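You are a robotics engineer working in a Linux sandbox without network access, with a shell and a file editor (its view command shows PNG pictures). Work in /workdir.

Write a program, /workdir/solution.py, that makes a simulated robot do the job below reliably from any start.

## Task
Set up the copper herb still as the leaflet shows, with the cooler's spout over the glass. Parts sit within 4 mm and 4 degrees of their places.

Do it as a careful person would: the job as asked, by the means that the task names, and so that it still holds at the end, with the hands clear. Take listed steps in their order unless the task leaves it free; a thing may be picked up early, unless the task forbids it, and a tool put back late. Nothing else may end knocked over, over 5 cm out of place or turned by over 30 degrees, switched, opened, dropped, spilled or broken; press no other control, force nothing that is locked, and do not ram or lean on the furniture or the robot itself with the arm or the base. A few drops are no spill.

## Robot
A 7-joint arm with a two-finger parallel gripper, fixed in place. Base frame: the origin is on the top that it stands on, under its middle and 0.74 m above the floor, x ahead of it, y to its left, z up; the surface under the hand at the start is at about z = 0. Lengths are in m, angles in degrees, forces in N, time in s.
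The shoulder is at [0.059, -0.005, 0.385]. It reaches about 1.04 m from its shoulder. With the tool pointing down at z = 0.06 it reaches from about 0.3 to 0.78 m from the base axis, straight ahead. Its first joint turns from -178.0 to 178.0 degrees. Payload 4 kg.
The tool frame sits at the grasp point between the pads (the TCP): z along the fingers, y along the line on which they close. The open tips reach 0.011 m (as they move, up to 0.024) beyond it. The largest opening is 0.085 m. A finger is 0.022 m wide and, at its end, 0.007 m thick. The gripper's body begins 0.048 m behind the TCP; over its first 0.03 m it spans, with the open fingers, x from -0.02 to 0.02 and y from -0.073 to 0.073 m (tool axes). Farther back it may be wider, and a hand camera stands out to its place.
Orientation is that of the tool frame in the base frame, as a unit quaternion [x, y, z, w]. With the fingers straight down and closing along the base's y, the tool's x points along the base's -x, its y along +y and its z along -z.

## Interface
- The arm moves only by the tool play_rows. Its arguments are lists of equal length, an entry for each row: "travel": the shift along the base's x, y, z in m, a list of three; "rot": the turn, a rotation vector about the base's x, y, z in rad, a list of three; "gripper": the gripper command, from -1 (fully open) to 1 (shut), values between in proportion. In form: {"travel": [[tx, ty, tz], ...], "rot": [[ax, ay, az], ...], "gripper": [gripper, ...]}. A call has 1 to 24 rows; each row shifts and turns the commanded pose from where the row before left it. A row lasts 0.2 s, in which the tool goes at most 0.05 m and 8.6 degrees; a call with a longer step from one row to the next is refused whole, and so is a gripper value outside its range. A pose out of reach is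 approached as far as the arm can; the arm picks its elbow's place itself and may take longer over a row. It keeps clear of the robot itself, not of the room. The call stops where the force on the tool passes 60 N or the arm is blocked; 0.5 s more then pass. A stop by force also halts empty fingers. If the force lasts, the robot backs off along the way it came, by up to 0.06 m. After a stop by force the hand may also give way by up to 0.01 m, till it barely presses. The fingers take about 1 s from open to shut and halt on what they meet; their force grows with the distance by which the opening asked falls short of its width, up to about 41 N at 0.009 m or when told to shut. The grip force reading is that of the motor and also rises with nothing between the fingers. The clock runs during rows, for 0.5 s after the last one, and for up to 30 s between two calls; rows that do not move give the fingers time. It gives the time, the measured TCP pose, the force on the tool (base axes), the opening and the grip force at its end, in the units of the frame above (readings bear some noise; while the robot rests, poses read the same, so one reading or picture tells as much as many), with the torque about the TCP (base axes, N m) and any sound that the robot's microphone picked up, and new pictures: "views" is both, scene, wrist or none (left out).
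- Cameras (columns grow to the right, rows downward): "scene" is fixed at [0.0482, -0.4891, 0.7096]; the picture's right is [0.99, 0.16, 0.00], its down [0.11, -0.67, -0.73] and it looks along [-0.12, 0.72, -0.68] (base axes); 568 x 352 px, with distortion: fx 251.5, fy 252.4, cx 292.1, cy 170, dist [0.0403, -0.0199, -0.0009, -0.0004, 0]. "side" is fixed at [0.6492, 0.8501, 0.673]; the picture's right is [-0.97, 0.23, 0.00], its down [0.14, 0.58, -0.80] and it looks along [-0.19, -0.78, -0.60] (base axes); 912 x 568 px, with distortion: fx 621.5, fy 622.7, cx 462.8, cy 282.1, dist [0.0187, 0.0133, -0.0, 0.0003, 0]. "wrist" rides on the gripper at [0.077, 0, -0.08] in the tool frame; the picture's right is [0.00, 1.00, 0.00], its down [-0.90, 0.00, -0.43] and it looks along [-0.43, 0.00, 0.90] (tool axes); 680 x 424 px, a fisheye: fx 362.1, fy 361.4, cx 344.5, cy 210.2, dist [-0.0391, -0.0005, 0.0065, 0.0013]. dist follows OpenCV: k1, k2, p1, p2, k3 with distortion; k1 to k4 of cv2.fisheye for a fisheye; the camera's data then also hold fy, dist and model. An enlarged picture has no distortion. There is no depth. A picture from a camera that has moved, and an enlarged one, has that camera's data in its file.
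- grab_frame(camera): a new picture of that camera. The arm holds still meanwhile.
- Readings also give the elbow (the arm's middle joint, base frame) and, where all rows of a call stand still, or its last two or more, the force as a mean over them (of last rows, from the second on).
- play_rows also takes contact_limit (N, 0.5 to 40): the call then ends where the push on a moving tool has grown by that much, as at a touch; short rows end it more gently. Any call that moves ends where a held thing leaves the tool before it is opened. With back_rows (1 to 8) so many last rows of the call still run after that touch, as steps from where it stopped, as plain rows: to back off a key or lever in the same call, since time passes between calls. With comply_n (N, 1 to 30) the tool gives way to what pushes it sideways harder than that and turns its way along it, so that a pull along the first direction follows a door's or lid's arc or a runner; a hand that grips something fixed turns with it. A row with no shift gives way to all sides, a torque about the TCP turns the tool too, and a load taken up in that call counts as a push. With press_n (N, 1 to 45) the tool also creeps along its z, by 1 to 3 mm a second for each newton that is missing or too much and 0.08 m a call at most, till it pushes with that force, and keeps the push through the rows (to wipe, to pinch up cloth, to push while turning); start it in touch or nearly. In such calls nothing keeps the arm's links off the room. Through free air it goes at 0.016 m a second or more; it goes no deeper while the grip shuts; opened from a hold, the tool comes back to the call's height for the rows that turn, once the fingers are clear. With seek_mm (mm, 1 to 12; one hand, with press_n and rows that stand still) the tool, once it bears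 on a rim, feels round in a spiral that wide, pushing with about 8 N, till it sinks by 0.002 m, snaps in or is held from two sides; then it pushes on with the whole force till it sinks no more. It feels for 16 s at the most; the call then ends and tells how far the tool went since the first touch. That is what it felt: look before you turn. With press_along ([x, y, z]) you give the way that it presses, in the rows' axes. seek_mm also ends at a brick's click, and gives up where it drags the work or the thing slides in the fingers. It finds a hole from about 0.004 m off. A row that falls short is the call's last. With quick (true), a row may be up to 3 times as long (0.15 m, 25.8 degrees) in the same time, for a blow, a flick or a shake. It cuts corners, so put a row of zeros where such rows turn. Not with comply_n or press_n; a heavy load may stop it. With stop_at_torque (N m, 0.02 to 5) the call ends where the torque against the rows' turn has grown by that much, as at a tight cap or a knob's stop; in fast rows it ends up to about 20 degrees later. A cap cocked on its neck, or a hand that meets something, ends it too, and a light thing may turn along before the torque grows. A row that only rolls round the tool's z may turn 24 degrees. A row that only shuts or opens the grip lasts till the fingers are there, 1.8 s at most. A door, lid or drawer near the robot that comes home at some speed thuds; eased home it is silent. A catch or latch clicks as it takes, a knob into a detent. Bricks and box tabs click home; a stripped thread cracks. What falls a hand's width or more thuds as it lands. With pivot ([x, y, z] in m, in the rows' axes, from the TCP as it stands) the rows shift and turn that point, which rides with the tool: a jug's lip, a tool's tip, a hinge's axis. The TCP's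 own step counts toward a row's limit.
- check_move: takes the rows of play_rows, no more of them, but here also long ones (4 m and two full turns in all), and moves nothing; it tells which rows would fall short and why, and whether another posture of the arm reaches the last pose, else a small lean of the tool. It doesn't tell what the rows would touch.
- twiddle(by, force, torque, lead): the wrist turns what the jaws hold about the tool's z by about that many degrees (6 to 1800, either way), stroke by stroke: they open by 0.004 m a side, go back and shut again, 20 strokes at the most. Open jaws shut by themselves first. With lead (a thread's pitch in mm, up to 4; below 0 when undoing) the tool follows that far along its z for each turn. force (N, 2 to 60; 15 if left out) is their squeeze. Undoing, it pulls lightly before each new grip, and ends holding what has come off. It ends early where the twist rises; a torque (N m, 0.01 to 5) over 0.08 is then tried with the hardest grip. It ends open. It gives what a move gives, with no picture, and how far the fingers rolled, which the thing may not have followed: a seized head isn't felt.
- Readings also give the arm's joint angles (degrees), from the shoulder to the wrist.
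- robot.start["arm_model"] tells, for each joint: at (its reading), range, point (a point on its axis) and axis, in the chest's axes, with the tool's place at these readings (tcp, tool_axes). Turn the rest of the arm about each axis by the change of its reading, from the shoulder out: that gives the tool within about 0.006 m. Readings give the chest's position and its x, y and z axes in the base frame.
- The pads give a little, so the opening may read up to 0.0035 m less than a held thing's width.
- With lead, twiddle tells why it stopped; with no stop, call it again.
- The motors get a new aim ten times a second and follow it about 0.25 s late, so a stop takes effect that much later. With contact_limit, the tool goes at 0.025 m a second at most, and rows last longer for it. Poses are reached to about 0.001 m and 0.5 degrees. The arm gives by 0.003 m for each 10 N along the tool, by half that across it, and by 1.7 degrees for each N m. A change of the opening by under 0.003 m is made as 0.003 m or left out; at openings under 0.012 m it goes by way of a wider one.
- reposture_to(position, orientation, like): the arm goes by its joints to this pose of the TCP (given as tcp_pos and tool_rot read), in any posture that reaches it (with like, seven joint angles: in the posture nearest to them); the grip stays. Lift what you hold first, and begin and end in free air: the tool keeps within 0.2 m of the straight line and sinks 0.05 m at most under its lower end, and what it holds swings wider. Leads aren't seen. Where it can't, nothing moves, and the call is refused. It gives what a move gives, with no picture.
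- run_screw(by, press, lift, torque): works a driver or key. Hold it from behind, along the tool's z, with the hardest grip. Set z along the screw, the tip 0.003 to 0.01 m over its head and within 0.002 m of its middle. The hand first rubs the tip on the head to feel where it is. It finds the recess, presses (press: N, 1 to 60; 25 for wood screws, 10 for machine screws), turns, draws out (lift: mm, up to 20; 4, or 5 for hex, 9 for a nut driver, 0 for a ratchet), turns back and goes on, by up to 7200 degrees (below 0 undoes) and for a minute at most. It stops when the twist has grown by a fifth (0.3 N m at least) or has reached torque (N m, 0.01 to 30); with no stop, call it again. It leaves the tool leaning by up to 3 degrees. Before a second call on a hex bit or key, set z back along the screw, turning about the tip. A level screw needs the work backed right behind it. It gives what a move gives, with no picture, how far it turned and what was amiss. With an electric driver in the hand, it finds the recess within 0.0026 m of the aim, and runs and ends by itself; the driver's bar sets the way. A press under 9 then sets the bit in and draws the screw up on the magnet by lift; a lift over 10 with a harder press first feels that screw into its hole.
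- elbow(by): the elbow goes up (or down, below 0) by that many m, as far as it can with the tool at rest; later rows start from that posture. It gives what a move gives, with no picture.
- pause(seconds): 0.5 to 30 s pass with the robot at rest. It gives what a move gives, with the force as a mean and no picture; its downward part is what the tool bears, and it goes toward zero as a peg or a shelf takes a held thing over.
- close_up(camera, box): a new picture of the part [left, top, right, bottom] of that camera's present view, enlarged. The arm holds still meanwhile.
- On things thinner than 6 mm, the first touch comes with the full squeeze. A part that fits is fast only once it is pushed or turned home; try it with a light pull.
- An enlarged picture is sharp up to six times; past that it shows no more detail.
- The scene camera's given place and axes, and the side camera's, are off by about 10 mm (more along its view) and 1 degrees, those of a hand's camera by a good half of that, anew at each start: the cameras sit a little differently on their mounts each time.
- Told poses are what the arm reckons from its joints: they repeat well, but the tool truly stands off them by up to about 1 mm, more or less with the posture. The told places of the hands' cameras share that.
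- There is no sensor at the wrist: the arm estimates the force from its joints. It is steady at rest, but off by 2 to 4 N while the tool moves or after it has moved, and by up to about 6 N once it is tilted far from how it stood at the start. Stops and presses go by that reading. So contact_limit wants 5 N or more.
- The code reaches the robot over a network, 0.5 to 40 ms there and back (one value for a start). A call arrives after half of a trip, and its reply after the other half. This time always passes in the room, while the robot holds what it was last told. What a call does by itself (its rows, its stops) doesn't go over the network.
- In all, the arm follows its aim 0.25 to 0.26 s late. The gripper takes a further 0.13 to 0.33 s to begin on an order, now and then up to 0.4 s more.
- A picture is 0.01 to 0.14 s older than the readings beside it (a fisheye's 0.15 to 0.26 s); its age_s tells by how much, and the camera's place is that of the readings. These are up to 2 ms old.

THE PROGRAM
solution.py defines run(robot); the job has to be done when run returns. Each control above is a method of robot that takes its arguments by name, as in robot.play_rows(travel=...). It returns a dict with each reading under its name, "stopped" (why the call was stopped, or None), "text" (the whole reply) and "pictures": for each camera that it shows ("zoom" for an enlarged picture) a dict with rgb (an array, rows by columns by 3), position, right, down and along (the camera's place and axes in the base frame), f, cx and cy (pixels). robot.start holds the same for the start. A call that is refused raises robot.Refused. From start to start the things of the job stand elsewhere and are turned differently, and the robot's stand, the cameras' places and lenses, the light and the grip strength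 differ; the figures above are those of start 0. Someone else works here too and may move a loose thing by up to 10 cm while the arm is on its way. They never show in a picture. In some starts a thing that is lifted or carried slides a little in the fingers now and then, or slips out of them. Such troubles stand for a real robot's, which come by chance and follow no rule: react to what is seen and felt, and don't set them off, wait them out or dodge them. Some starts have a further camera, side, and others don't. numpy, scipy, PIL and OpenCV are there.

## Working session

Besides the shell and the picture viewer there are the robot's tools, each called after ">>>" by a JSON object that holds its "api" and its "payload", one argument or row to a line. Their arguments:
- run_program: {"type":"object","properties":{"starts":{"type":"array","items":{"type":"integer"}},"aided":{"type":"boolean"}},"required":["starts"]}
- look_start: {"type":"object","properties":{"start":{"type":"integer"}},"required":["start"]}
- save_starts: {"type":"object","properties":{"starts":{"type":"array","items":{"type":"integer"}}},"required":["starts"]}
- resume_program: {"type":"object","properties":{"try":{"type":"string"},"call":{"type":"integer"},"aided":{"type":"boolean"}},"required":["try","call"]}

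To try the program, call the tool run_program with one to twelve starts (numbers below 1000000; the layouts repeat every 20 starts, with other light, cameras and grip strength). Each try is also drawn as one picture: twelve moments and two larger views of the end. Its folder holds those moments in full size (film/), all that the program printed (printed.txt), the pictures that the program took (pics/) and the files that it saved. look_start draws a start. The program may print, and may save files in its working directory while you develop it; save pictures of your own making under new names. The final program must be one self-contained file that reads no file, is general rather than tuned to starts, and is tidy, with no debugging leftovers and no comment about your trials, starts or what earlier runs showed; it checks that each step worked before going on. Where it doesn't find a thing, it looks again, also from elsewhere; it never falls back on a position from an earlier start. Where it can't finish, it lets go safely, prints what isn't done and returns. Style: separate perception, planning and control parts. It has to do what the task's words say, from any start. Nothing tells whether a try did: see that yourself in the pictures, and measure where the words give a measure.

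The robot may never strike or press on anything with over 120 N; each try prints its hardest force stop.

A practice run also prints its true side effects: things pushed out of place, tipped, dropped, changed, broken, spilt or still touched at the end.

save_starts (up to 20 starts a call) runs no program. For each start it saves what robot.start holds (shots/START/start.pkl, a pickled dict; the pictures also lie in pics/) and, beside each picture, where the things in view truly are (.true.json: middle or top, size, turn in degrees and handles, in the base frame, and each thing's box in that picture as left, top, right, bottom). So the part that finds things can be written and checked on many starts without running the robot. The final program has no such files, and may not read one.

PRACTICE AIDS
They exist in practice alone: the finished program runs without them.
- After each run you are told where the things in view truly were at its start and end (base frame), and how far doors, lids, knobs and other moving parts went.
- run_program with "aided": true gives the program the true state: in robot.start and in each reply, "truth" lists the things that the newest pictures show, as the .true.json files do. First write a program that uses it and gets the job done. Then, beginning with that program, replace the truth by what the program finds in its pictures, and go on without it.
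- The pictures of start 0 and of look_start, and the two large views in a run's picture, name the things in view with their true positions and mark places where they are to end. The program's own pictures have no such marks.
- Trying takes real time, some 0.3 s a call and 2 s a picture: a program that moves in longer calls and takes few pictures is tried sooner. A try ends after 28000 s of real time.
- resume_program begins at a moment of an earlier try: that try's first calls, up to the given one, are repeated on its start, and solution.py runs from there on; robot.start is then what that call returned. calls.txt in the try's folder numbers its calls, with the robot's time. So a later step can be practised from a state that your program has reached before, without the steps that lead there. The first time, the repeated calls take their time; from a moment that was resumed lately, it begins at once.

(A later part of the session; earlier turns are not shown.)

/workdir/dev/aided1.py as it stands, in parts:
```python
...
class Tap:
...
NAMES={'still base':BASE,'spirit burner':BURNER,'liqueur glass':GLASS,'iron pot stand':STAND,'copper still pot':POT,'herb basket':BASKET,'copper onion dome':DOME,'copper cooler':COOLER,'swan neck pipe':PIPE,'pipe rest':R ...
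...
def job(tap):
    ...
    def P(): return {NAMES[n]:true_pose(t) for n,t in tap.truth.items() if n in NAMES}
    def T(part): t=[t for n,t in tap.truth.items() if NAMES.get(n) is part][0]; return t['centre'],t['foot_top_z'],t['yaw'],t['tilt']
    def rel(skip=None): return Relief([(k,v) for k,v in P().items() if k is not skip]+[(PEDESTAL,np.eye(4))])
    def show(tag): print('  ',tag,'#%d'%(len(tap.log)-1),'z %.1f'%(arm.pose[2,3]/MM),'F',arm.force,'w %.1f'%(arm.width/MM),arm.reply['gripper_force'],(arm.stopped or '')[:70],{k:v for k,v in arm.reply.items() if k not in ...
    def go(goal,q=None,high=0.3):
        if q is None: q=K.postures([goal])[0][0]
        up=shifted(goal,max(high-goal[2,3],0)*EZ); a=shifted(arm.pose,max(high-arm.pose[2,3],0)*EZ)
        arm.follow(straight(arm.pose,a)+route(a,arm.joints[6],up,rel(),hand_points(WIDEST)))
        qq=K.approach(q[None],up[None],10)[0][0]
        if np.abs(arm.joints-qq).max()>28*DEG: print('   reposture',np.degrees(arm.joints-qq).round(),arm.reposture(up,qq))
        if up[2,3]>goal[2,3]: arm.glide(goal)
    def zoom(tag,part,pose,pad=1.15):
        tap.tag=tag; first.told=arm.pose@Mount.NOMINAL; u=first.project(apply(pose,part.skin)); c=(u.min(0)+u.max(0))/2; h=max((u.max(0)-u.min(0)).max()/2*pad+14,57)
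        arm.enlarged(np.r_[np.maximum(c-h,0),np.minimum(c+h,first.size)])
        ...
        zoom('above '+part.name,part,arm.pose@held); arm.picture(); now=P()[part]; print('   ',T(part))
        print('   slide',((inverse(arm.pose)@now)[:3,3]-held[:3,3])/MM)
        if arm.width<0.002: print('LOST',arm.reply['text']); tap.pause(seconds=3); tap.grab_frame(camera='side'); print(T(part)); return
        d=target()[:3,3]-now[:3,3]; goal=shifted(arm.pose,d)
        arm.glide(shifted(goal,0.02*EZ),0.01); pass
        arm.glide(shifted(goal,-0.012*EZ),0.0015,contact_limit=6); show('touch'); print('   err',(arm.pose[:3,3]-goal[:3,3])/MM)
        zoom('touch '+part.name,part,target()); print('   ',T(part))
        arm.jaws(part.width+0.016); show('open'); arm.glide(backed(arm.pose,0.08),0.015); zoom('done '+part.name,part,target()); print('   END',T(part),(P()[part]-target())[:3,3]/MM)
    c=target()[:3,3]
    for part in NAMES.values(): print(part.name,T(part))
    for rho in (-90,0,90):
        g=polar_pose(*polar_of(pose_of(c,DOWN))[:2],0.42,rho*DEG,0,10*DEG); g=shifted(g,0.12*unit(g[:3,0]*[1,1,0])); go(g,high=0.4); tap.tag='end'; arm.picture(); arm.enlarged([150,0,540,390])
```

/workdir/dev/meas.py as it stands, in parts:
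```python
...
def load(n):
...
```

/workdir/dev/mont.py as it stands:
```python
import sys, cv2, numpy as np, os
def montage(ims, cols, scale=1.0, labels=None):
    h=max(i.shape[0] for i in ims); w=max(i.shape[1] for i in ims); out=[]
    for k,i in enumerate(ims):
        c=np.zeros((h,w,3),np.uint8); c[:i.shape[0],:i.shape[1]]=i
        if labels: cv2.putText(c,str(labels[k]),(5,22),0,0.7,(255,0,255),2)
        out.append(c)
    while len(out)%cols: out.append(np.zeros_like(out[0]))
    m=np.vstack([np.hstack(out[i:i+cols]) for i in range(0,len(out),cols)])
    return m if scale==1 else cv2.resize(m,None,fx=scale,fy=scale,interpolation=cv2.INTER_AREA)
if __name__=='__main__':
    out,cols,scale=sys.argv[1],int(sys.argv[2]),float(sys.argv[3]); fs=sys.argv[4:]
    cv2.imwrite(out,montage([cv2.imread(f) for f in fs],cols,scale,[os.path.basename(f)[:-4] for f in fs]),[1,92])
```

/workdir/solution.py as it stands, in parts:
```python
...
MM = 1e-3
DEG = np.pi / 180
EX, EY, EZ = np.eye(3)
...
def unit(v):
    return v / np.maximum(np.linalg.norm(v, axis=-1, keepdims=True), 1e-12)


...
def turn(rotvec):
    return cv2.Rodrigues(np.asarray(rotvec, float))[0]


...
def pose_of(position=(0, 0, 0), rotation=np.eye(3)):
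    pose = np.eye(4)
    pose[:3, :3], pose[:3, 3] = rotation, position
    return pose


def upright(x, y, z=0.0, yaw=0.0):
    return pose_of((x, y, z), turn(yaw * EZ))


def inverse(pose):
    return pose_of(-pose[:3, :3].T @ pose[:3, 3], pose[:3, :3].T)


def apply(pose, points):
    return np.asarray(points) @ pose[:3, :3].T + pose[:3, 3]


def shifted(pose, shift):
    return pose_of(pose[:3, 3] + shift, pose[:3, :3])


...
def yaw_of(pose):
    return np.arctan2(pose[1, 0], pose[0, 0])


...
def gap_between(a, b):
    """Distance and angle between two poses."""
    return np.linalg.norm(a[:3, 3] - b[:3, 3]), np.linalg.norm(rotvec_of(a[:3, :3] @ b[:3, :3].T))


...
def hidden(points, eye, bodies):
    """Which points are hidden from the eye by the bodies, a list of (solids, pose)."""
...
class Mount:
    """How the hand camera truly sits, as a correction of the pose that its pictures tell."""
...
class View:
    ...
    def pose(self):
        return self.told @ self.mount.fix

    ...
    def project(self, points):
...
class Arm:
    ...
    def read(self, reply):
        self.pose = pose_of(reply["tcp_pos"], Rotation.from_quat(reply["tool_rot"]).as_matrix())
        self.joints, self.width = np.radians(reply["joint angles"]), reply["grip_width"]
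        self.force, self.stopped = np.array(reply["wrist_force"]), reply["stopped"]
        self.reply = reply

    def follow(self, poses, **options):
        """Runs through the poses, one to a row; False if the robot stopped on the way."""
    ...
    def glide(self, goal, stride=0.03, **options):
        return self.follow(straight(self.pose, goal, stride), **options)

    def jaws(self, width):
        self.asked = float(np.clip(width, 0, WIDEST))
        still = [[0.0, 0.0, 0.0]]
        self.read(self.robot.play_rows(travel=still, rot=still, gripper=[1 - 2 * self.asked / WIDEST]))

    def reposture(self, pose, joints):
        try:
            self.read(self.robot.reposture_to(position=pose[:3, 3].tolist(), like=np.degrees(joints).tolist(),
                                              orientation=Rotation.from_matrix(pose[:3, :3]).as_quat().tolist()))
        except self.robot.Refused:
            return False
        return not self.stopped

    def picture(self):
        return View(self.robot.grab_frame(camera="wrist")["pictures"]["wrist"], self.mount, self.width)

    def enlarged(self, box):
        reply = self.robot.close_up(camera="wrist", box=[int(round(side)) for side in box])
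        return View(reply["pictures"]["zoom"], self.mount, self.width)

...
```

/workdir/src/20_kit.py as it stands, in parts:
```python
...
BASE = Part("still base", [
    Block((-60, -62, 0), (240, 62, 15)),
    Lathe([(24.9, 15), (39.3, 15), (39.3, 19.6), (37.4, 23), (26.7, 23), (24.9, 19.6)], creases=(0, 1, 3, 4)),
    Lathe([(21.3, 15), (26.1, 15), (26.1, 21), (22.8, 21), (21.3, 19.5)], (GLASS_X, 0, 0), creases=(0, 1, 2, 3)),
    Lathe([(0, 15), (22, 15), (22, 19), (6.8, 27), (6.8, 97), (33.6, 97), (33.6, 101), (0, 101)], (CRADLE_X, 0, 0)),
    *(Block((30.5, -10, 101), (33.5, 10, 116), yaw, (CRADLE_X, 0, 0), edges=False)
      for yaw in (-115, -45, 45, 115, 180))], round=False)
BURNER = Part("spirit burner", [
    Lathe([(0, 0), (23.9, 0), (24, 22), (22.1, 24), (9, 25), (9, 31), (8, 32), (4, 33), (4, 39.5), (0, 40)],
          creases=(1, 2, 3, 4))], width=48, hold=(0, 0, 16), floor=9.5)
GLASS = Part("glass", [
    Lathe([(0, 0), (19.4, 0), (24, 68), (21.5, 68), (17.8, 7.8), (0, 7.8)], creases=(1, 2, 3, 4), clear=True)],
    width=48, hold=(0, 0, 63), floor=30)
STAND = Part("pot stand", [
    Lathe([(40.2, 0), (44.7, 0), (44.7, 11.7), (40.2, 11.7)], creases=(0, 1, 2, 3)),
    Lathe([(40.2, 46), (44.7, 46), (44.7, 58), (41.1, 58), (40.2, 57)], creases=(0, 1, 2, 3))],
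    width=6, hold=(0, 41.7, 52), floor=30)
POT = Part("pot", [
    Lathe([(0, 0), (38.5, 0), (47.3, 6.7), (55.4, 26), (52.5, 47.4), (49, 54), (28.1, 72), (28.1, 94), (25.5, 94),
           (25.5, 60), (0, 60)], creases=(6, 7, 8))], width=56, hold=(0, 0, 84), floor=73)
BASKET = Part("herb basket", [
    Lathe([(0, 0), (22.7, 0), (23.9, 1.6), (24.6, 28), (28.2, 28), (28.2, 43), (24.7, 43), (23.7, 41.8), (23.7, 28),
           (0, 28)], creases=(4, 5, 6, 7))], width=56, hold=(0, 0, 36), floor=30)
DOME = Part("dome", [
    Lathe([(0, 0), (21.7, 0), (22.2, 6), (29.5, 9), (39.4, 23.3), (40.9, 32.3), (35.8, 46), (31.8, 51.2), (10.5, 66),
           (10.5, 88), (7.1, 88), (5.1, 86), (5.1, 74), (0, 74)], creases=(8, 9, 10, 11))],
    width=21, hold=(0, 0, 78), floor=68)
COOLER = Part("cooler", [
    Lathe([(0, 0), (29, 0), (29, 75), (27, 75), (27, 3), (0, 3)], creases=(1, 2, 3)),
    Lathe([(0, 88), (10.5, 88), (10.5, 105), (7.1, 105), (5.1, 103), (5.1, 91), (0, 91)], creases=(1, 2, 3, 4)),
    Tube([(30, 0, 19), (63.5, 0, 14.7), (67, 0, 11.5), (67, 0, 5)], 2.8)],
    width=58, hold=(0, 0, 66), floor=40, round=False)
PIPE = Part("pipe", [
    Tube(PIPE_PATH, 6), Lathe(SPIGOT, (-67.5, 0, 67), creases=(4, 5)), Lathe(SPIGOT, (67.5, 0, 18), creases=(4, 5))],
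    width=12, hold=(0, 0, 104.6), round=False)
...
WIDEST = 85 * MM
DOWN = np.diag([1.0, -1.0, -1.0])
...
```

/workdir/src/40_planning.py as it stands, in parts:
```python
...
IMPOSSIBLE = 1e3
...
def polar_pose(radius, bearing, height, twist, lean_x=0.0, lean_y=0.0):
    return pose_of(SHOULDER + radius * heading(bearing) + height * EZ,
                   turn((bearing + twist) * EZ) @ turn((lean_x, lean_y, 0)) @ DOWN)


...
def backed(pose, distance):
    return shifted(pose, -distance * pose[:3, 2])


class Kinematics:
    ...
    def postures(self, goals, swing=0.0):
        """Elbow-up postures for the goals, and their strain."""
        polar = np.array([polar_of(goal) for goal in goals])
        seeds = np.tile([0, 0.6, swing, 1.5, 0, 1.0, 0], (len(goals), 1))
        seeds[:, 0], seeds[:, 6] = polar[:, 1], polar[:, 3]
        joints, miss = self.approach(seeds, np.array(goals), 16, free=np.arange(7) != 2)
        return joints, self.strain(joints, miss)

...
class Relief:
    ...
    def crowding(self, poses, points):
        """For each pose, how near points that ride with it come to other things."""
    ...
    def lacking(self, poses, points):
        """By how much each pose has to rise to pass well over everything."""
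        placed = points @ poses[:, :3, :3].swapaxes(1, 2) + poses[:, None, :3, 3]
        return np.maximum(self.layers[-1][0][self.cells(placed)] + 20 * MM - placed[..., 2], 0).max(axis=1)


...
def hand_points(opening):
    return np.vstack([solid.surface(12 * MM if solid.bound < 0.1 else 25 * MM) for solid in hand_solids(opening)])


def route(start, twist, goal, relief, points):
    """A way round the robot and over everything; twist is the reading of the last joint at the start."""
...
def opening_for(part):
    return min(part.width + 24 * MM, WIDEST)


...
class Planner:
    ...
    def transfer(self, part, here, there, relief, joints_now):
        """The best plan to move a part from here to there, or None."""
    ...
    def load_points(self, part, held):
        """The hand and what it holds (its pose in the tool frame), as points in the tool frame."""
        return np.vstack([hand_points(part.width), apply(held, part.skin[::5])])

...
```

View /workdir/v/a.jpg

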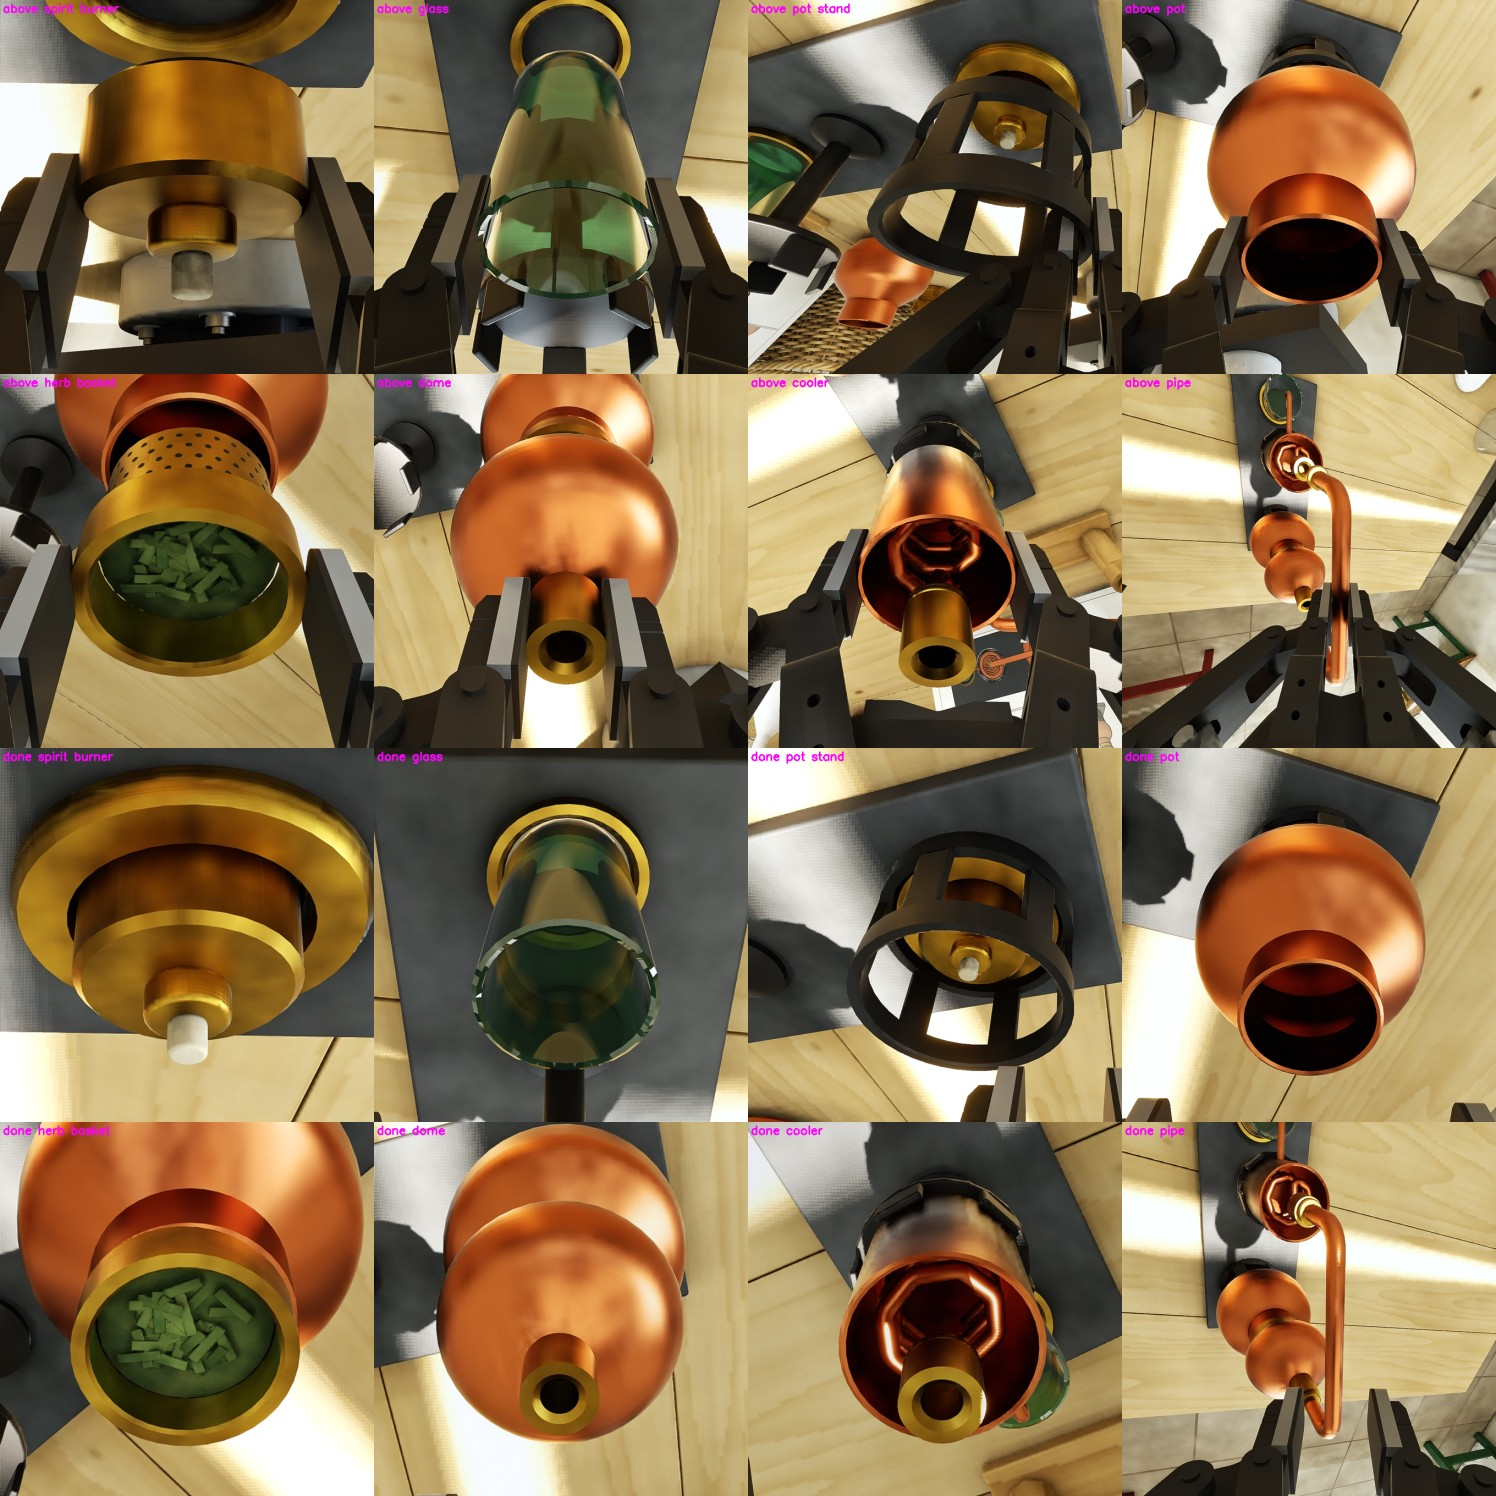

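```bash
cd /workdir && cat >> src/40_planning.py <<'E'

    def lookout(self, point, distance, relief, joints_now, seen_from=(), screens=(), slant=30 * DEG):
        """A pose and posture from which the camera has a clear view of a point, unlike the views so far."""
        tools = []
        for azimuth, pitch in itertools.product(np.arange(0, 360, 20) * DEG, np.radians([-20, 0, 20, 40, 55, 70])):
            rotation = turn(azimuth * EZ) @ DOWN @ turn(pitch * EY)
            ahead = apply(Mount.NOMINAL, distance * unit(np.array([0, -0.1, 1])))
            tools.append(pose_of(point - rotation @ ahead, rotation))
        tools = np.array(tools)
        joints, cost = self.kinematics.postures(tools)
        eyes = (tools @ Mount.NOMINAL)[:, :3, 3]
        sights = unit(eyes - point)
        cost += relief.crowding(tools, hand_points(WIDEST)) + 400 * relief.lacking(tools, hand_points(WIDEST))
        cost += 0.3 * np.abs(joints[:, 6] - joints_now[6]) + 4 * (np.arccos(sights[:, 2]) - slant) ** 2
        for earlier in seen_from:
            cost += 6 * np.maximum(1 - np.linalg.norm(sights - unit(earlier - point), axis=1) / 0.9, 0)
        for k in np.flatnonzero(cost < IMPOSSIBLE):
            cost[k] += 10 * hidden(point + 0.015 * np.array([EX, -EX, EY, -EY, EZ]), eyes[k], screens).mean()
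        best = cost.argmin()
        return (tools[best], joints[best]) if cost[best] < IMPOSSIBLE else None
E
sed -i 's/(6.8, 97), (33.6, 97), (33.6, 101), (0, 101)/(6.8, 96.4), (33.6, 96.4), (33.6, 100.4), (0, 100.4)/; s/Block((30.5, -10, 101)/Block((30.5, -10, 100.4)/' src/20_kit.py
python3 - <<'E'
s=open('/workdir/dev/aided1.py').read()
a=s.index("    def zoom(tag"); b=s.index("    c=target()[:3,3]\n")
s=s[:a]+'''    def zoom(tag,part,pose,pose2=None,pad=1.15):
        tap.tag=tag; first.told=arm.pose@Mount.NOMINAL; X=apply(pose,part.skin)
        if pose2 is not None: X=np.vstack([X,apply(pose2,part.skin[part.skin[:,2]<part.skin[:,2].min()+0.01]*[1.3,1.3,1])])
        u=np.clip(first.project(X),0,first.size); c=(u.min(0)+u.max(0))/2; h=max((u.max(0)-u.min(0)).max()/2*pad+14,57)
        arm.enlarged(np.r_[np.maximum(c-h,0),np.minimum(c+h,first.size)])
    def overview(): tap.pause(seconds=2); tap.tag='overview'; tap.grab_frame(camera='side' if 'side' in tap.start['pictures'] else 'scene'); arm.picture()
    sgn=-1 if arm.pose[1,3]>0 else 1
    for b,r,z,rho,p in [(sgn*b,.5,.38,0,30) for b in(-80,-40,0,40,80)]+[(sgn*b,.38,.38,rho,10) for b,rho in((60,90),(20,90),(-20,-90),(-60,-90))]:
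        go(polar_pose(r,b*DEG,z,rho*DEG,0,-p*DEG)); tap.tag='survey'; arm.picture()
    eyes=[]
    for k in range(3):
        g,q=pl.lookout(apply(P()[BASE],(0.095,0,0.04)),0.3,rel(),arm.joints,eyes); go(g,q); eyes.append((g@Mount.NOMINAL)[:3,3]); zoom('base',BASE,P()[BASE],pad=1)
    for part,(x,z) in ((BURNER,(0,15)),(GLASS,(202,15)),(STAND,(0,15)),(POT,(0,66)),(BASKET,(0,132)),(DOME,(0,166)),(COOLER,(135,100.4)),(PIPE,(67.5,175))):
        def target():
            p=P(); t=p[BASE]@upright(x*MM,0,z*MM)
            if part in(POT,BASKET,DOME): t[:2,3]=p[{POT:STAND,BASKET:POT,DOME:BASKET}[part]][:2,3]
            if part is PIPE: a,b=p[DOME][:3,3],p[COOLER][:3,3]; t=upright(*(a+b)[:2]/2,z*MM,np.arctan2(*(b-a)[1::-1]))
            return t
        def lost(where):
            if arm.width>0.003 and not arm.stopped: return False
            w=arm.width; print('LOST',part.name,where,arm.stopped,arm.pose[:3,3]/MM,w); overview(); print('    at',T(part),'from',here[:3,3]/MM); arm.jaws(WIDEST); arm.glide(shifted(arm.pose,0.08*EZ)); return True
        for k in range(5):
            if T(part)[3]>10: print('TIPPED',T(part)); return
            here=P()[part]; plan=pl.transfer(part,here,target(),rel(part),arm.joints)
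            arm.asked=opening_for(part); go(backed(plan.pick,pl.HOVER),plan.posture,0.27); tap.tag='hover '+part.name; arm.picture(); stage='hover'
            if gap_between(here,P()[part])[0]<0.002:
                zoom('hover '+part.name,part,here); arm.glide(plan.pick,0.015); zoom('open '+part.name,part,here); stage='down'
                if gap_between(here,P()[part])[0]>0.002: arm.glide(backed(arm.pose,0.09))
            if gap_between(here,P()[part])[0]>0.002:
                overview(); print('MOVED',part.name,stage,(P()[part]-here)[:3,3]/MM,T(part),yaw_of(here)/DEG); continue
            arm.jaws(0)
            if lost('shut'): continue
            zoom('shut '+part.name,part,here); held=inverse(arm.pose)@here; h0=inverse(arm.pose)@P()[part]
            arm.glide(shifted(arm.pose,pl.LIFT*EZ),0.01)
            if lost('lift'): continue
            zoom('lift '+part.name,part,arm.pose@held); h1=inverse(arm.pose)@P()[part]
            place=plan.place@inverse(plan.pick)@here@inverse(held); above=shifted(place,pl.LIFT*EZ)
            arm.follow(route(arm.pose,arm.joints[6],above,rel(part),pl.load_points(part,held)))
            if lost('carry'): continue
            zoom('above '+part.name,part,arm.pose@held,target()); now=P()[part]; h2=inverse(arm.pose)@now
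            if max(gap_between(h0,h1)[0],gap_between(h0,h2)[0])>0.0025 or T(part)[3]>1: print('SLIDE',part.name,(h1-h0)[:3,3]/MM,(h2-h0)[:3,3]/MM,T(part)[3],gap_between(h0,h2)[1]/DEG)
            d=target()[:3,3]-now[:3,3]; goal=shifted(arm.pose,d)
            arm.glide(shifted(goal,0.02*EZ),0.01)
            if lost('near'): continue
            arm.glide(shifted(goal,-0.012*EZ),0.0015,contact_limit=6); err=(arm.pose[:3,3]-goal[:3,3])/MM; tap.tag='touch '+part.name
            if abs(err[2])>1.5 or not arm.stopped or 'force' not in arm.stopped: show('TOUCH '+part.name+str(err))
            arm.jaws(part.width+0.016); arm.glide(backed(arm.pose,0.08),0.015); zoom('done '+part.name,part,target(),target())
            if gap_between(P()[part],target())[0]>0.002 or T(part)[3]>0: print('END',part.name,T(part),(P()[part]-target())[:3,3]/MM)
            break
'''+s[b:]
s=s.replace("    for part in NAMES.values(): print(part.name,T(part))\n","").replace("print('   reposture',np.degrees(arm.joints-qq).round(),arm.reposture(up,qq))","arm.reposture(up,qq)")
s=s.replace("tap.tag='end'; arm.picture(); arm.enlarged","tap.tag='end'; arm.enlarged")
open('/workdir/dev/aided1.py','w').write(s)
E
cat src/[1-5]*.py dev/aided1.py | grep -v '# DEV' > solution.py; python3 -c "import solution"
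```

```text
(no output)
```

>>> {"api": "run_program", "payload": {
  "starts": [1,2,3,4,6,7,8,9],
  "aided": true
}}

```text
start 1: the program ran to its end; ended at 280 s after 183 calls; force stops 0; side effects: none; picture: runs/009_start1/film.png
truly, at the start (base frame, m): still base middle [0.299, 0.001, 0.058], turned 60.0 degrees; spirit burner middle [0.554, 0.139, 0.02], turned 75.0 degrees; iron pot stand middle [0.611, 0.263, 0.029], turned -143.0 degrees; copper still pot middle [0.536, -0.019, 0.047], turned -136.0 degrees; herb basket middle [0.632, 0.075, 0.022], turned -156.0 degrees; copper onion dome middle [0.051, -0.191, 0.044], turned 127.0 degrees; liqueur glass middle [0.07, -0.302, 0.034], turned -25.0 degrees; copper cooler middle [0.261, -0.303, 0.053], turned -10.0 degrees; swan neck pipe middle [0.383, -0.192, 0.074], turned -165.0 degrees; pipe rest middle [0.383, -0.192, 0.04], turned -165.0 degrees; leaflet middle [0.578, -0.338, 0.133], turned -140.0 degrees; wicker basket middle [0.863, 0.0, 0.065], turned -133.0 degrees
truly, at the end (base frame, m): still base middle [0.299, 0.001, 0.058], turned 60.0 degrees; spirit burner middle [0.254, -0.077, 0.035], turned 90.0 degrees; iron pot stand middle [0.255, -0.077, 0.044], turned 74.0 degrees; copper still pot middle [0.255, -0.077, 0.113], turned -150.0 degrees; herb basket middle [0.256, -0.076, 0.154], turned 135.0 degrees; copper onion dome middle [0.256, -0.076, 0.21], turned -165.0 degrees; liqueur glass middle [0.356, 0.098, 0.049], turned 75.0 degrees; copper cooler middle [0.333, 0.058, 0.153], turned 60.0 degrees; swan neck pipe middle [0.289, -0.019, 0.249], turned 60.0 degrees

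start 2: the program ran to its end; ended at 280 s after 184 calls; force stops 0; side effects: none; picture: runs/009_start2/film.png
truly, at the start (base frame, m): still base middle [0.162, -0.462, 0.058], turned -1.0 degrees; spirit burner middle [0.203, -0.046, 0.02], turned 12.0 degrees; iron pot stand middle [0.161, -0.232, 0.029], turned -23.0 degrees; copper still pot middle [0.378, -0.146, 0.047], turned 4.0 degrees; herb basket middle [0.392, 0.017, 0.022], turned 71.0 degrees; copper onion dome middle [0.155, -0.705, 0.044], turned 13.0 degrees; liqueur glass middle [0.315, -0.673, 0.034], turned 113.0 degrees; copper cooler middle [0.157, -0.581, 0.053], turned 172.0 degrees; swan neck pipe middle [0.426, -0.385, 0.074], turned -89.0 degrees; pipe rest middle [0.426, -0.385, 0.04], turned -89.0 degrees; leaflet middle [0.605, -0.419, 0.133], turned -81.0 degrees
truly, at the end (base frame, m): still base middle [0.162, -0.462, 0.058], turned -1.0 degrees; spirit burner middle [0.071, -0.46, 0.035], turned -76.0 degrees; iron pot stand middle [0.072, -0.461, 0.044], turned -46.0 degrees; copper still pot middle [0.072, -0.462, 0.113], turned -60.0 degrees; herb basket middle [0.073, -0.461, 0.154], turned -1.0 degrees; copper onion dome middle [0.073, -0.461, 0.21], turned -1.0 degrees; liqueur glass middle [0.275, -0.464, 0.049], turned 59.0 degrees; copper cooler middle [0.227, -0.464, 0.153], turned -1.0 degrees; swan neck pipe middle [0.14, -0.462, 0.249], turned -1.0 degrees; pipe rest middle [0.426, -0.385, 0.04], turned -90.0 degrees

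start 3: the program ran to its end; ended at 157 s after 101 calls; force stops 0; side effects: none; picture: runs/009_start3/film.png
truly, at the start (base frame, m): still base middle [0.429, -0.228, 0.058], turned 35.0 degrees; spirit burner middle [0.431, -0.008, 0.02], turned -43.0 degrees; iron pot stand middle [0.317, 0.062, 0.029], turned 100.0 degrees; copper still pot middle [0.532, 0.072, 0.047], turned -55.0 degrees; herb basket middle [0.366, 0.2, 0.022], turned 147.0 degrees; copper onion dome middle [0.748, -0.403, 0.044], turned -125.0 degrees; liqueur glass middle [0.58, -0.282, 0.034], turned -156.0 degrees; copper cooler middle [0.758, -0.225, 0.053], turned -92.0 degrees; swan neck pipe middle [0.644, -0.098, 0.074], turned -60.0 degrees; pipe rest middle [0.644, -0.098, 0.04], turned -60.0 degrees; leaflet middle [0.809, 0.087, 0.133], turned -50.0 degrees
truly, at the end (base frame, m): still base middle [0.429, -0.228, 0.058], turned 35.0 degrees; spirit burner middle [0.355, -0.28, 0.035], turned -65.0 degrees; iron pot stand middle [0.355, -0.28, 0.044], turned 47.0 degrees; copper still pot middle [0.433, 0.139, 0.047], turned 156.0 degrees; herb basket middle [0.366, 0.2, 0.022], turned 147.0 degrees; copper onion dome middle [0.748, -0.403, 0.044], turned -125.0 degrees; liqueur glass middle [0.521, -0.164, 0.049], turned -139.0 degrees; copper cooler middle [0.758, -0.225, 0.053], turned -92.0 degrees; swan neck pipe middle [0.644, -0.098, 0.074], turned -60.0 degrees; pipe rest middle [0.644, -0.098, 0.04], turned -60.0 degrees; leaflet middle [0.809, 0.087, 0.133], turned -50.0 degrees
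SLIDE pot stand [-0.2  0.1  0.3] [-0.   0.4  0.8] 2 0.9604508184170337
LOST pot carry stopped in row 5: the held thing left the tool; the commanded pose is now the measured one [521.3 -18.4 219.6] 0.0143
    at ([0.433, 0.139, 0.047], [-0.033, 0.126], 156.0, 118) from [532.  72.   0.]
TIPPED ([0.433, 0.139, 0.047], [-0.033, 0.126], 156.0, 118)

start 4: the program ran to its end; ended at 267 s after 179 calls; force stops 0; side effects: none; picture: runs/009_start4/film.png
truly, at the start (base frame, m): still base middle [0.464, 0.184, 0.058], turned 39.0 degrees; spirit burner middle [0.663, 0.203, 0.02], turned -30.0 degrees; iron pot stand middle [0.797, 0.429, 0.029], turned 139.0 degrees; copper still pot middle [0.75, 0.135, 0.047], turned -132.0 degrees; herb basket middle [0.699, 0.341, 0.022], turned -19.0 degrees; copper onion dome middle [0.298, -0.137, 0.044], turned -101.0 degrees; liqueur glass middle [0.366, -0.023, 0.034], turned 10.0 degrees; copper cooler middle [0.471, -0.151, 0.053], turned 170.0 degrees; swan neck pipe middle [0.577, 0.013, 0.074], turned -150.0 degrees; pipe rest middle [0.577, 0.013, 0.04], turned -150.0 degrees
truly, at the end (base frame, m): still base middle [0.464, 0.184, 0.058], turned 39.0 degrees; spirit burner middle [0.395, 0.128, 0.035], turned 144.0 degrees; iron pot stand middle [0.395, 0.127, 0.044], turned 7.0 degrees; copper still pot middle [0.395, 0.128, 0.113], turned -126.0 degrees; herb basket middle [0.396, 0.128, 0.154], turned -81.0 degrees; copper onion dome middle [0.396, 0.127, 0.21], turned -51.0 degrees; liqueur glass middle [0.551, 0.254, 0.049], turned 39.0 degrees; copper cooler middle [0.516, 0.226, 0.153], turned 39.0 degrees; swan neck pipe middle [0.448, 0.17, 0.249], turned 39.0 degrees

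start 6: the program ran to its end; ended at 254 s after 172 calls; force stops 0; side effects: none; picture: runs/009_start6/film.png
truly, at the start (base frame, m): still base middle [0.164, 0.322, 0.058], turned 124.0 degrees; spirit burner middle [0.352, 0.652, 0.02], turned -157.0 degrees; iron pot stand middle [0.125, 0.562, 0.029], turned 179.0 degrees; copper still pot middle [0.41, 0.53, 0.047], turned -170.0 degrees; herb basket middle [0.269, 0.592, 0.022], turned -88.0 degrees; copper onion dome middle [0.216, -0.074, 0.044], turned 28.0 degrees; liqueur glass middle [0.429, 0.33, 0.034], turned -70.0 degrees; copper cooler middle [0.356, 0.1, 0.053], turned -25.0 degrees; swan neck pipe middle [0.35, 0.301, 0.074], turned -90.0 degrees; pipe rest middle [0.35, 0.301, 0.04], turned -90.0 degrees; leaflet middle [0.619, 0.353, 0.133], turned -86.0 degrees; lid middle [0.65, 0.02, 0.167], turned -90.0 degrees; glass storage jar middle [0.65, 0.02, 0.082], turned -90.0 degrees; funnel middle [0.51, -0.07, 0.063], turned -70.0 degrees
truly, at the end (base frame, m): still base middle [0.164, 0.322, 0.058], turned 124.0 degrees; spirit burner middle [0.215, 0.247, 0.035], turned 64.0 degrees; iron pot stand middle [0.215, 0.247, 0.044], turned 157.0 degrees; copper still pot middle [0.215, 0.248, 0.113], turned -161.0 degrees; herb basket middle [0.216, 0.248, 0.154], turned -89.0 degrees; copper onion dome middle [0.216, 0.248, 0.21], turned 78.0 degrees; liqueur glass middle [0.102, 0.415, 0.049], turned 30.0 degrees; copper cooler middle [0.128, 0.377, 0.153], turned 124.0 degrees; swan neck pipe middle [0.252, 0.284, 0.028], turned -61.0 degrees; pipe rest middle [0.351, 0.301, 0.04], turned -89.0 degrees; leaflet middle [0.619, 0.353, 0.133], turned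 -86.0 degrees; lid middle [0.65, 0.02, 0.167], turned -90.0 degrees
SLIDE pot stand [-0.3  0.2  0.1] [-1.2 -0.6  4.1] 4 0.8453676505276836
   TOUCH pot stand[ 0.1 -0.6 -1.8] #81 z 79.7 F [ 0.8  0.2 -1.1] w 5.5 27.6 stopped in row 18: the force on the tool changed by as much as was ask {'stopped in row 18': "the force on the tool changed by as much as was asked; the commanded pose now lies on the row's line, as far along as the tool got"}
SLIDE herb basket [0.8 0.4 2.4] [0.8 0.  2.2] 0 1.6248517871264072
LOST pipe carry stopped in row 4: the held thing left the tool; the commanded pose is now the measured one [340.6 301.8 175.9] 0.0
    at ([0.252, 0.284, 0.028], [-0.006, 0.062], -61.0, 116) from [350. 301.  -0.]
TIPPED ([0.252, 0.284, 0.028], [-0.006, 0.062], -61.0, 116)

start 7: the program ran to its end; ended at 324 s after 233 calls; force stops 5, the hardest at 82 N; side effects: none; picture: runs/009_start7/film.png
truly, at the start (base frame, m): still base middle [0.331, -0.157, 0.058], turned 69.0 degrees; spirit burner middle [0.235, 0.357, 0.02], turned -150.0 degrees; iron pot stand middle [0.169, 0.218, 0.029], turned 128.0 degrees; copper still pot middle [0.408, 0.19, 0.047], turned -48.0 degrees; herb basket middle [0.302, 0.262, 0.022], turned -65.0 degrees; copper onion dome middle [0.672, -0.271, 0.044], turned -167.0 degrees; liqueur glass middle [0.623, -0.111, 0.034], turned -20.0 degrees; copper cooler middle [0.506, -0.308, 0.053], turned -81.0 degrees; swan neck pipe middle [0.521, -0.006, 0.074], turned -62.0 degrees; pipe rest middle [0.521, -0.006, 0.04], turned -62.0 degrees; leaflet middle [0.692, 0.23, 0.133], turned -47.0 degrees
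truly, at the end (base frame, m): still base middle [0.331, -0.157, 0.058], turned 69.0 degrees; spirit burner middle [0.235, 0.357, 0.02], turned -150.0 degrees; iron pot stand middle [0.299, -0.241, 0.044], turned 10.0 degrees; copper still pot middle [0.3, -0.241, 0.113], turned -126.0 degrees; herb basket middle [0.301, -0.241, 0.154], turned -156.0 degrees; copper onion dome middle [0.301, -0.241, 0.21], turned 174.0 degrees; liqueur glass middle [0.371, -0.052, 0.049], turned 8.0 degrees; copper cooler middle [0.355, -0.096, 0.153], turned 69.0 degrees; swan neck pipe middle [0.324, -0.178, 0.249], turned 70.0 degrees; pipe rest middle [0.521, -0.006, 0.04], turned -62.0 degrees
LOST spirit burner shut None [244.8 394.6 113. ] 0.0
    at ([0.235, 0.357, 0.02], [0.0, 0.04], -150.0, 0) from [235. 357.   0.]
LOST spirit burner shut None [245.6 380.8  94.9] 0.0
    at ([0.235, 0.357, 0.02], [0.0, 0.04], -150.0, 0) from [235. 357.   0.]
LOST spirit burner shut None [244.2 388.  103.2] 0.0
    at ([0.235, 0.357, 0.02], [0.0, 0.04], -150.0, 0) from [235. 357.   0.]
LOST spirit burner shut None [245.7 387.5 101.6] 0.0
    at ([0.235, 0.357, 0.02], [0.0, 0.04], -150.0, 0) from [235. 357.   0.]
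LOST spirit burner shut None [246.7 389.3 104.7] 0.0
    at ([0.235, 0.357, 0.02], [0.0, 0.04], -150.0, 0) from [235. 357.   0.]
MOVED herb basket down [ 42. -73.   0.] ([0.344, 0.189, 0.022], [0.0, 0.043], -67.0, 0) -65.0

start 8: the program ran to its end; ended at 278 s after 180 calls; force stops 0; side effects: none; picture: runs/009_start8/film.png
truly, at the start (base frame, m): still base middle [0.435, -0.116, 0.058], turned 129.0 degrees; spirit burner middle [0.336, 0.072, 0.02], turned -51.0 degrees; iron pot stand middle [0.272, 0.143, 0.029], turned 56.0 degrees; copper still pot middle [0.463, 0.143, 0.047], turned 33.0 degrees; herb basket middle [0.347, 0.22, 0.022], turned -35.0 degrees; copper onion dome middle [0.591, -0.273, 0.044], turned 38.0 degrees; liqueur glass middle [0.655, -0.353, 0.034], turned 65.0 degrees; copper cooler middle [0.717, -0.095, 0.053], turned -157.0 degrees; swan neck pipe middle [0.55, -0.035, 0.074], turned -55.0 degrees
truly, at the end (base frame, m): still base middle [0.435, -0.116, 0.058], turned 129.0 degrees; spirit burner middle [0.491, -0.187, 0.035], turned -112.0 degrees; iron pot stand middle [0.491, -0.185, 0.044], turned -7.0 degrees; copper still pot middle [0.491, -0.185, 0.113], turned -6.0 degrees; herb basket middle [0.491, -0.184, 0.154], turned -96.0 degrees; copper onion dome middle [0.492, -0.185, 0.21], turned 39.0 degrees; liqueur glass middle [0.365, -0.029, 0.049], turned -96.0 degrees; copper cooler middle [0.394, -0.065, 0.153], turned 130.0 degrees; swan neck pipe middle [0.45, -0.133, 0.249], turned 129.0 degrees; pipe rest middle [0.55, -0.036, 0.04], turned -55.0 degrees; leaflet middle [0.72, 0.172, 0.133], turned -51.0 degrees

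start 9: the program ran to its end; ended at 273 s after 189 calls; force stops 0; side effects: none; picture: runs/009_start9/film.png
truly, at the start (base frame, m): still base middle [0.339, 0.139, 0.058], turned 150.0 degrees; spirit burner middle [0.423, 0.269, 0.02], turned 4.0 degrees; iron pot stand middle [0.742, 0.22, 0.029], turned -133.0 degrees; copper still pot middle [0.614, 0.136, 0.047], turned -158.0 degrees; herb basket middle [0.645, 0.346, 0.022], turned -139.0 degrees; copper onion dome middle [0.199, -0.04, 0.044], turned 126.0 degrees; liqueur glass middle [0.285, -0.261, 0.034], turned 61.0 degrees; copper cooler middle [0.342, -0.136, 0.053], turned 133.0 degrees; swan neck pipe middle [0.5, -0.028, 0.074], turned -123.0 degrees
truly, at the end (base frame, m): still base middle [0.339, 0.139, 0.058], turned 150.0 degrees; spirit burner middle [0.417, 0.094, 0.035], turned 0.0 degrees; iron pot stand middle [0.417, 0.094, 0.044], turned -75.0 degrees; copper still pot middle [0.417, 0.094, 0.113], turned -150.0 degrees; herb basket middle [0.418, 0.094, 0.154], turned -165.0 degrees; copper onion dome middle [0.418, 0.094, 0.21], turned -150.0 degrees; liqueur glass middle [0.243, 0.195, 0.049], turned -120.0 degrees; copper cooler middle [0.282, 0.171, 0.153], turned 151.0 degrees; swan neck pipe middle [0.359, 0.128, 0.249], turned 151.0 degrees
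MOVED spirit burner down [64. 34.  0.] ([0.487, 0.303, 0.02], [0.0, 0.04], 4.0, 0) 4.0
```

```bash
cd /workdir
python3 dev/mont.py v/a.jpg 2 0.8 $(ls runs/009_start3/pics/*side.png | tail -1) $(ls runs/009_start6/pics/*side.png | tail -1) $(ls runs/009_start7/pics/*side.png | sed -n 2p) $(ls runs/009_start7/pics/*wrist.png | sed -n 11p); python3 - <<'E'
import pickle
for n in (3,6):
    L=pickle.load(open(f'/workdir/runs/009_start{n}/log.pkl','rb'))
    for e in L[-11:]: print(e['call'],e['name'],e.get('time'),e['tcp'],e['w'],e.get('stopped'),[k for k in e if 'sound' in k or 'hear' in k], e['text'].split('\n')[-2:] if 'thud' in e['text'] else '')
T={}
for e in L:
    for t in e.get('truth') or []: T[t['name']]=t
for n,t in T.items(): print(n,t['size'],t['foot_top_z'])
E
```

```text
91 close_up None [0.5314, 0.072, 0.093] 0.0799 None [] 
92 play_rows 147.9 [0.5316, 0.0721, 0.0931] 0.0561 None [] 
93 close_up None [0.5316, 0.0721, 0.0931] 0.0561 None [] 
94 play_rows 149.3 [0.5311, 0.0719, 0.1329] 0.0561 None [] 
95 close_up None [0.5311, 0.0719, 0.1329] 0.0561 None [] 
96 play_rows 150.9 [0.5213, -0.0184, 0.2196] 0.0143 stopped in row 5: the held thing left the tool; the commanded pose is now the measured one ['heard'] ['heard: thud', 'stopped in row 5: the held thing left the tool; the commanded pose is now the measured one']
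97 pause 153.4 [0.5213, -0.0183, 0.2196] 0.0 None [] 
98 grab_frame None [0.5213, -0.0183, 0.2196] 0.0 None [] 
99 grab_frame None [0.5213, -0.0183, 0.2196] 0.0 None [] 
100 play_rows 155.7 [0.5214, -0.0183, 0.2195] 0.0853 None [] 
101 play_rows 156.8 [0.5212, -0.0187, 0.3002] 0.0853 None [] 
162 close_up None [0.3545, 0.2979, 0.1142] 0.0363 None [] 
163 play_rows 245.1 [0.3545, 0.2978, 0.1144] 0.0115 None [] 
164 close_up None [0.3545, 0.2978, 0.1144] 0.0115 None [] 
165 play_rows 246.7 [0.3549, 0.2979, 0.1544] 0.0115 None [] 
166 close_up None [0.3549, 0.2979, 0.1544] 0.0115 None [] 
167 play_rows 247.9 [0.3406, 0.3018, 0.1759] 0.0 stopped in row 4: the held thing left the tool; the commanded pose is now the measured one ['heard'] ['heard: thud', 'stopped in row 4: the held thing left the tool; the commanded pose is now the measured one']
168 pause 250.4 [0.3406, 0.3018, 0.1759] 0.0 None [] 
169 grab_frame None [0.3406, 0.3018, 0.1759] 0.0 None [] 
170 grab_frame None [0.3406, 0.3018, 0.1759] 0.0 None [] 
171 play_rows 252.4 [0.3405, 0.3019, 0.1758] 0.0851 None [] 
172 play_rows 253.5 [0.3402, 0.3016, 0.256] 0.0851 None [] 
still base [0.3, 0.124, 0.116] [0.0, 0.116]
spirit burner [0.048, 0.048, 0.04] [0.015, 0.055]
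iron pot stand [0.089, 0.089, 0.058] [0.015, 0.073]
copper still pot [0.11, 0.11, 0.094] [0.066, 0.16]
herb basket [0.056, 0.056, 0.043] [0.132, 0.175]
copper onion dome [0.082, 0.082, 0.088] [0.166, 0.254]
liqueur glass [0.048, 0.048, 0.068] [0.015, 0.083]
copper cooler [0.099, 0.058, 0.105] [0.1, 0.205]
swan neck pipe [0.153, 0.018, 0.112] [-0.006, 0.062]
pipe rest [0.18, 0.056, 0.079] [0.0, 0.079]
leaflet [0.42, 0.193, 0.265] [0.0, 0.265]
lid [0.1, 0.1, 0.025] [0.154, 0.18]
glass storage jar [0.1, 0.1, 0.164] [0.0, 0.164]
funnel [0.135, 0.115, 0.125] [0.0, 0.125]
liqueur bottle [0.072, 0.072, 0.253] [0.0, 0.253]
vodka bottle [0.082, 0.082, 0.268] [0.0, 0.268]
measuring jug [0.173, 0.12, 0.145] [0.0, 0.145]
ball of twine [0.073, 0.073, 0.07] [0.0, 0.07]
wicker basket [0.36, 0.25, 0.13] [0.0, 0.13]
```

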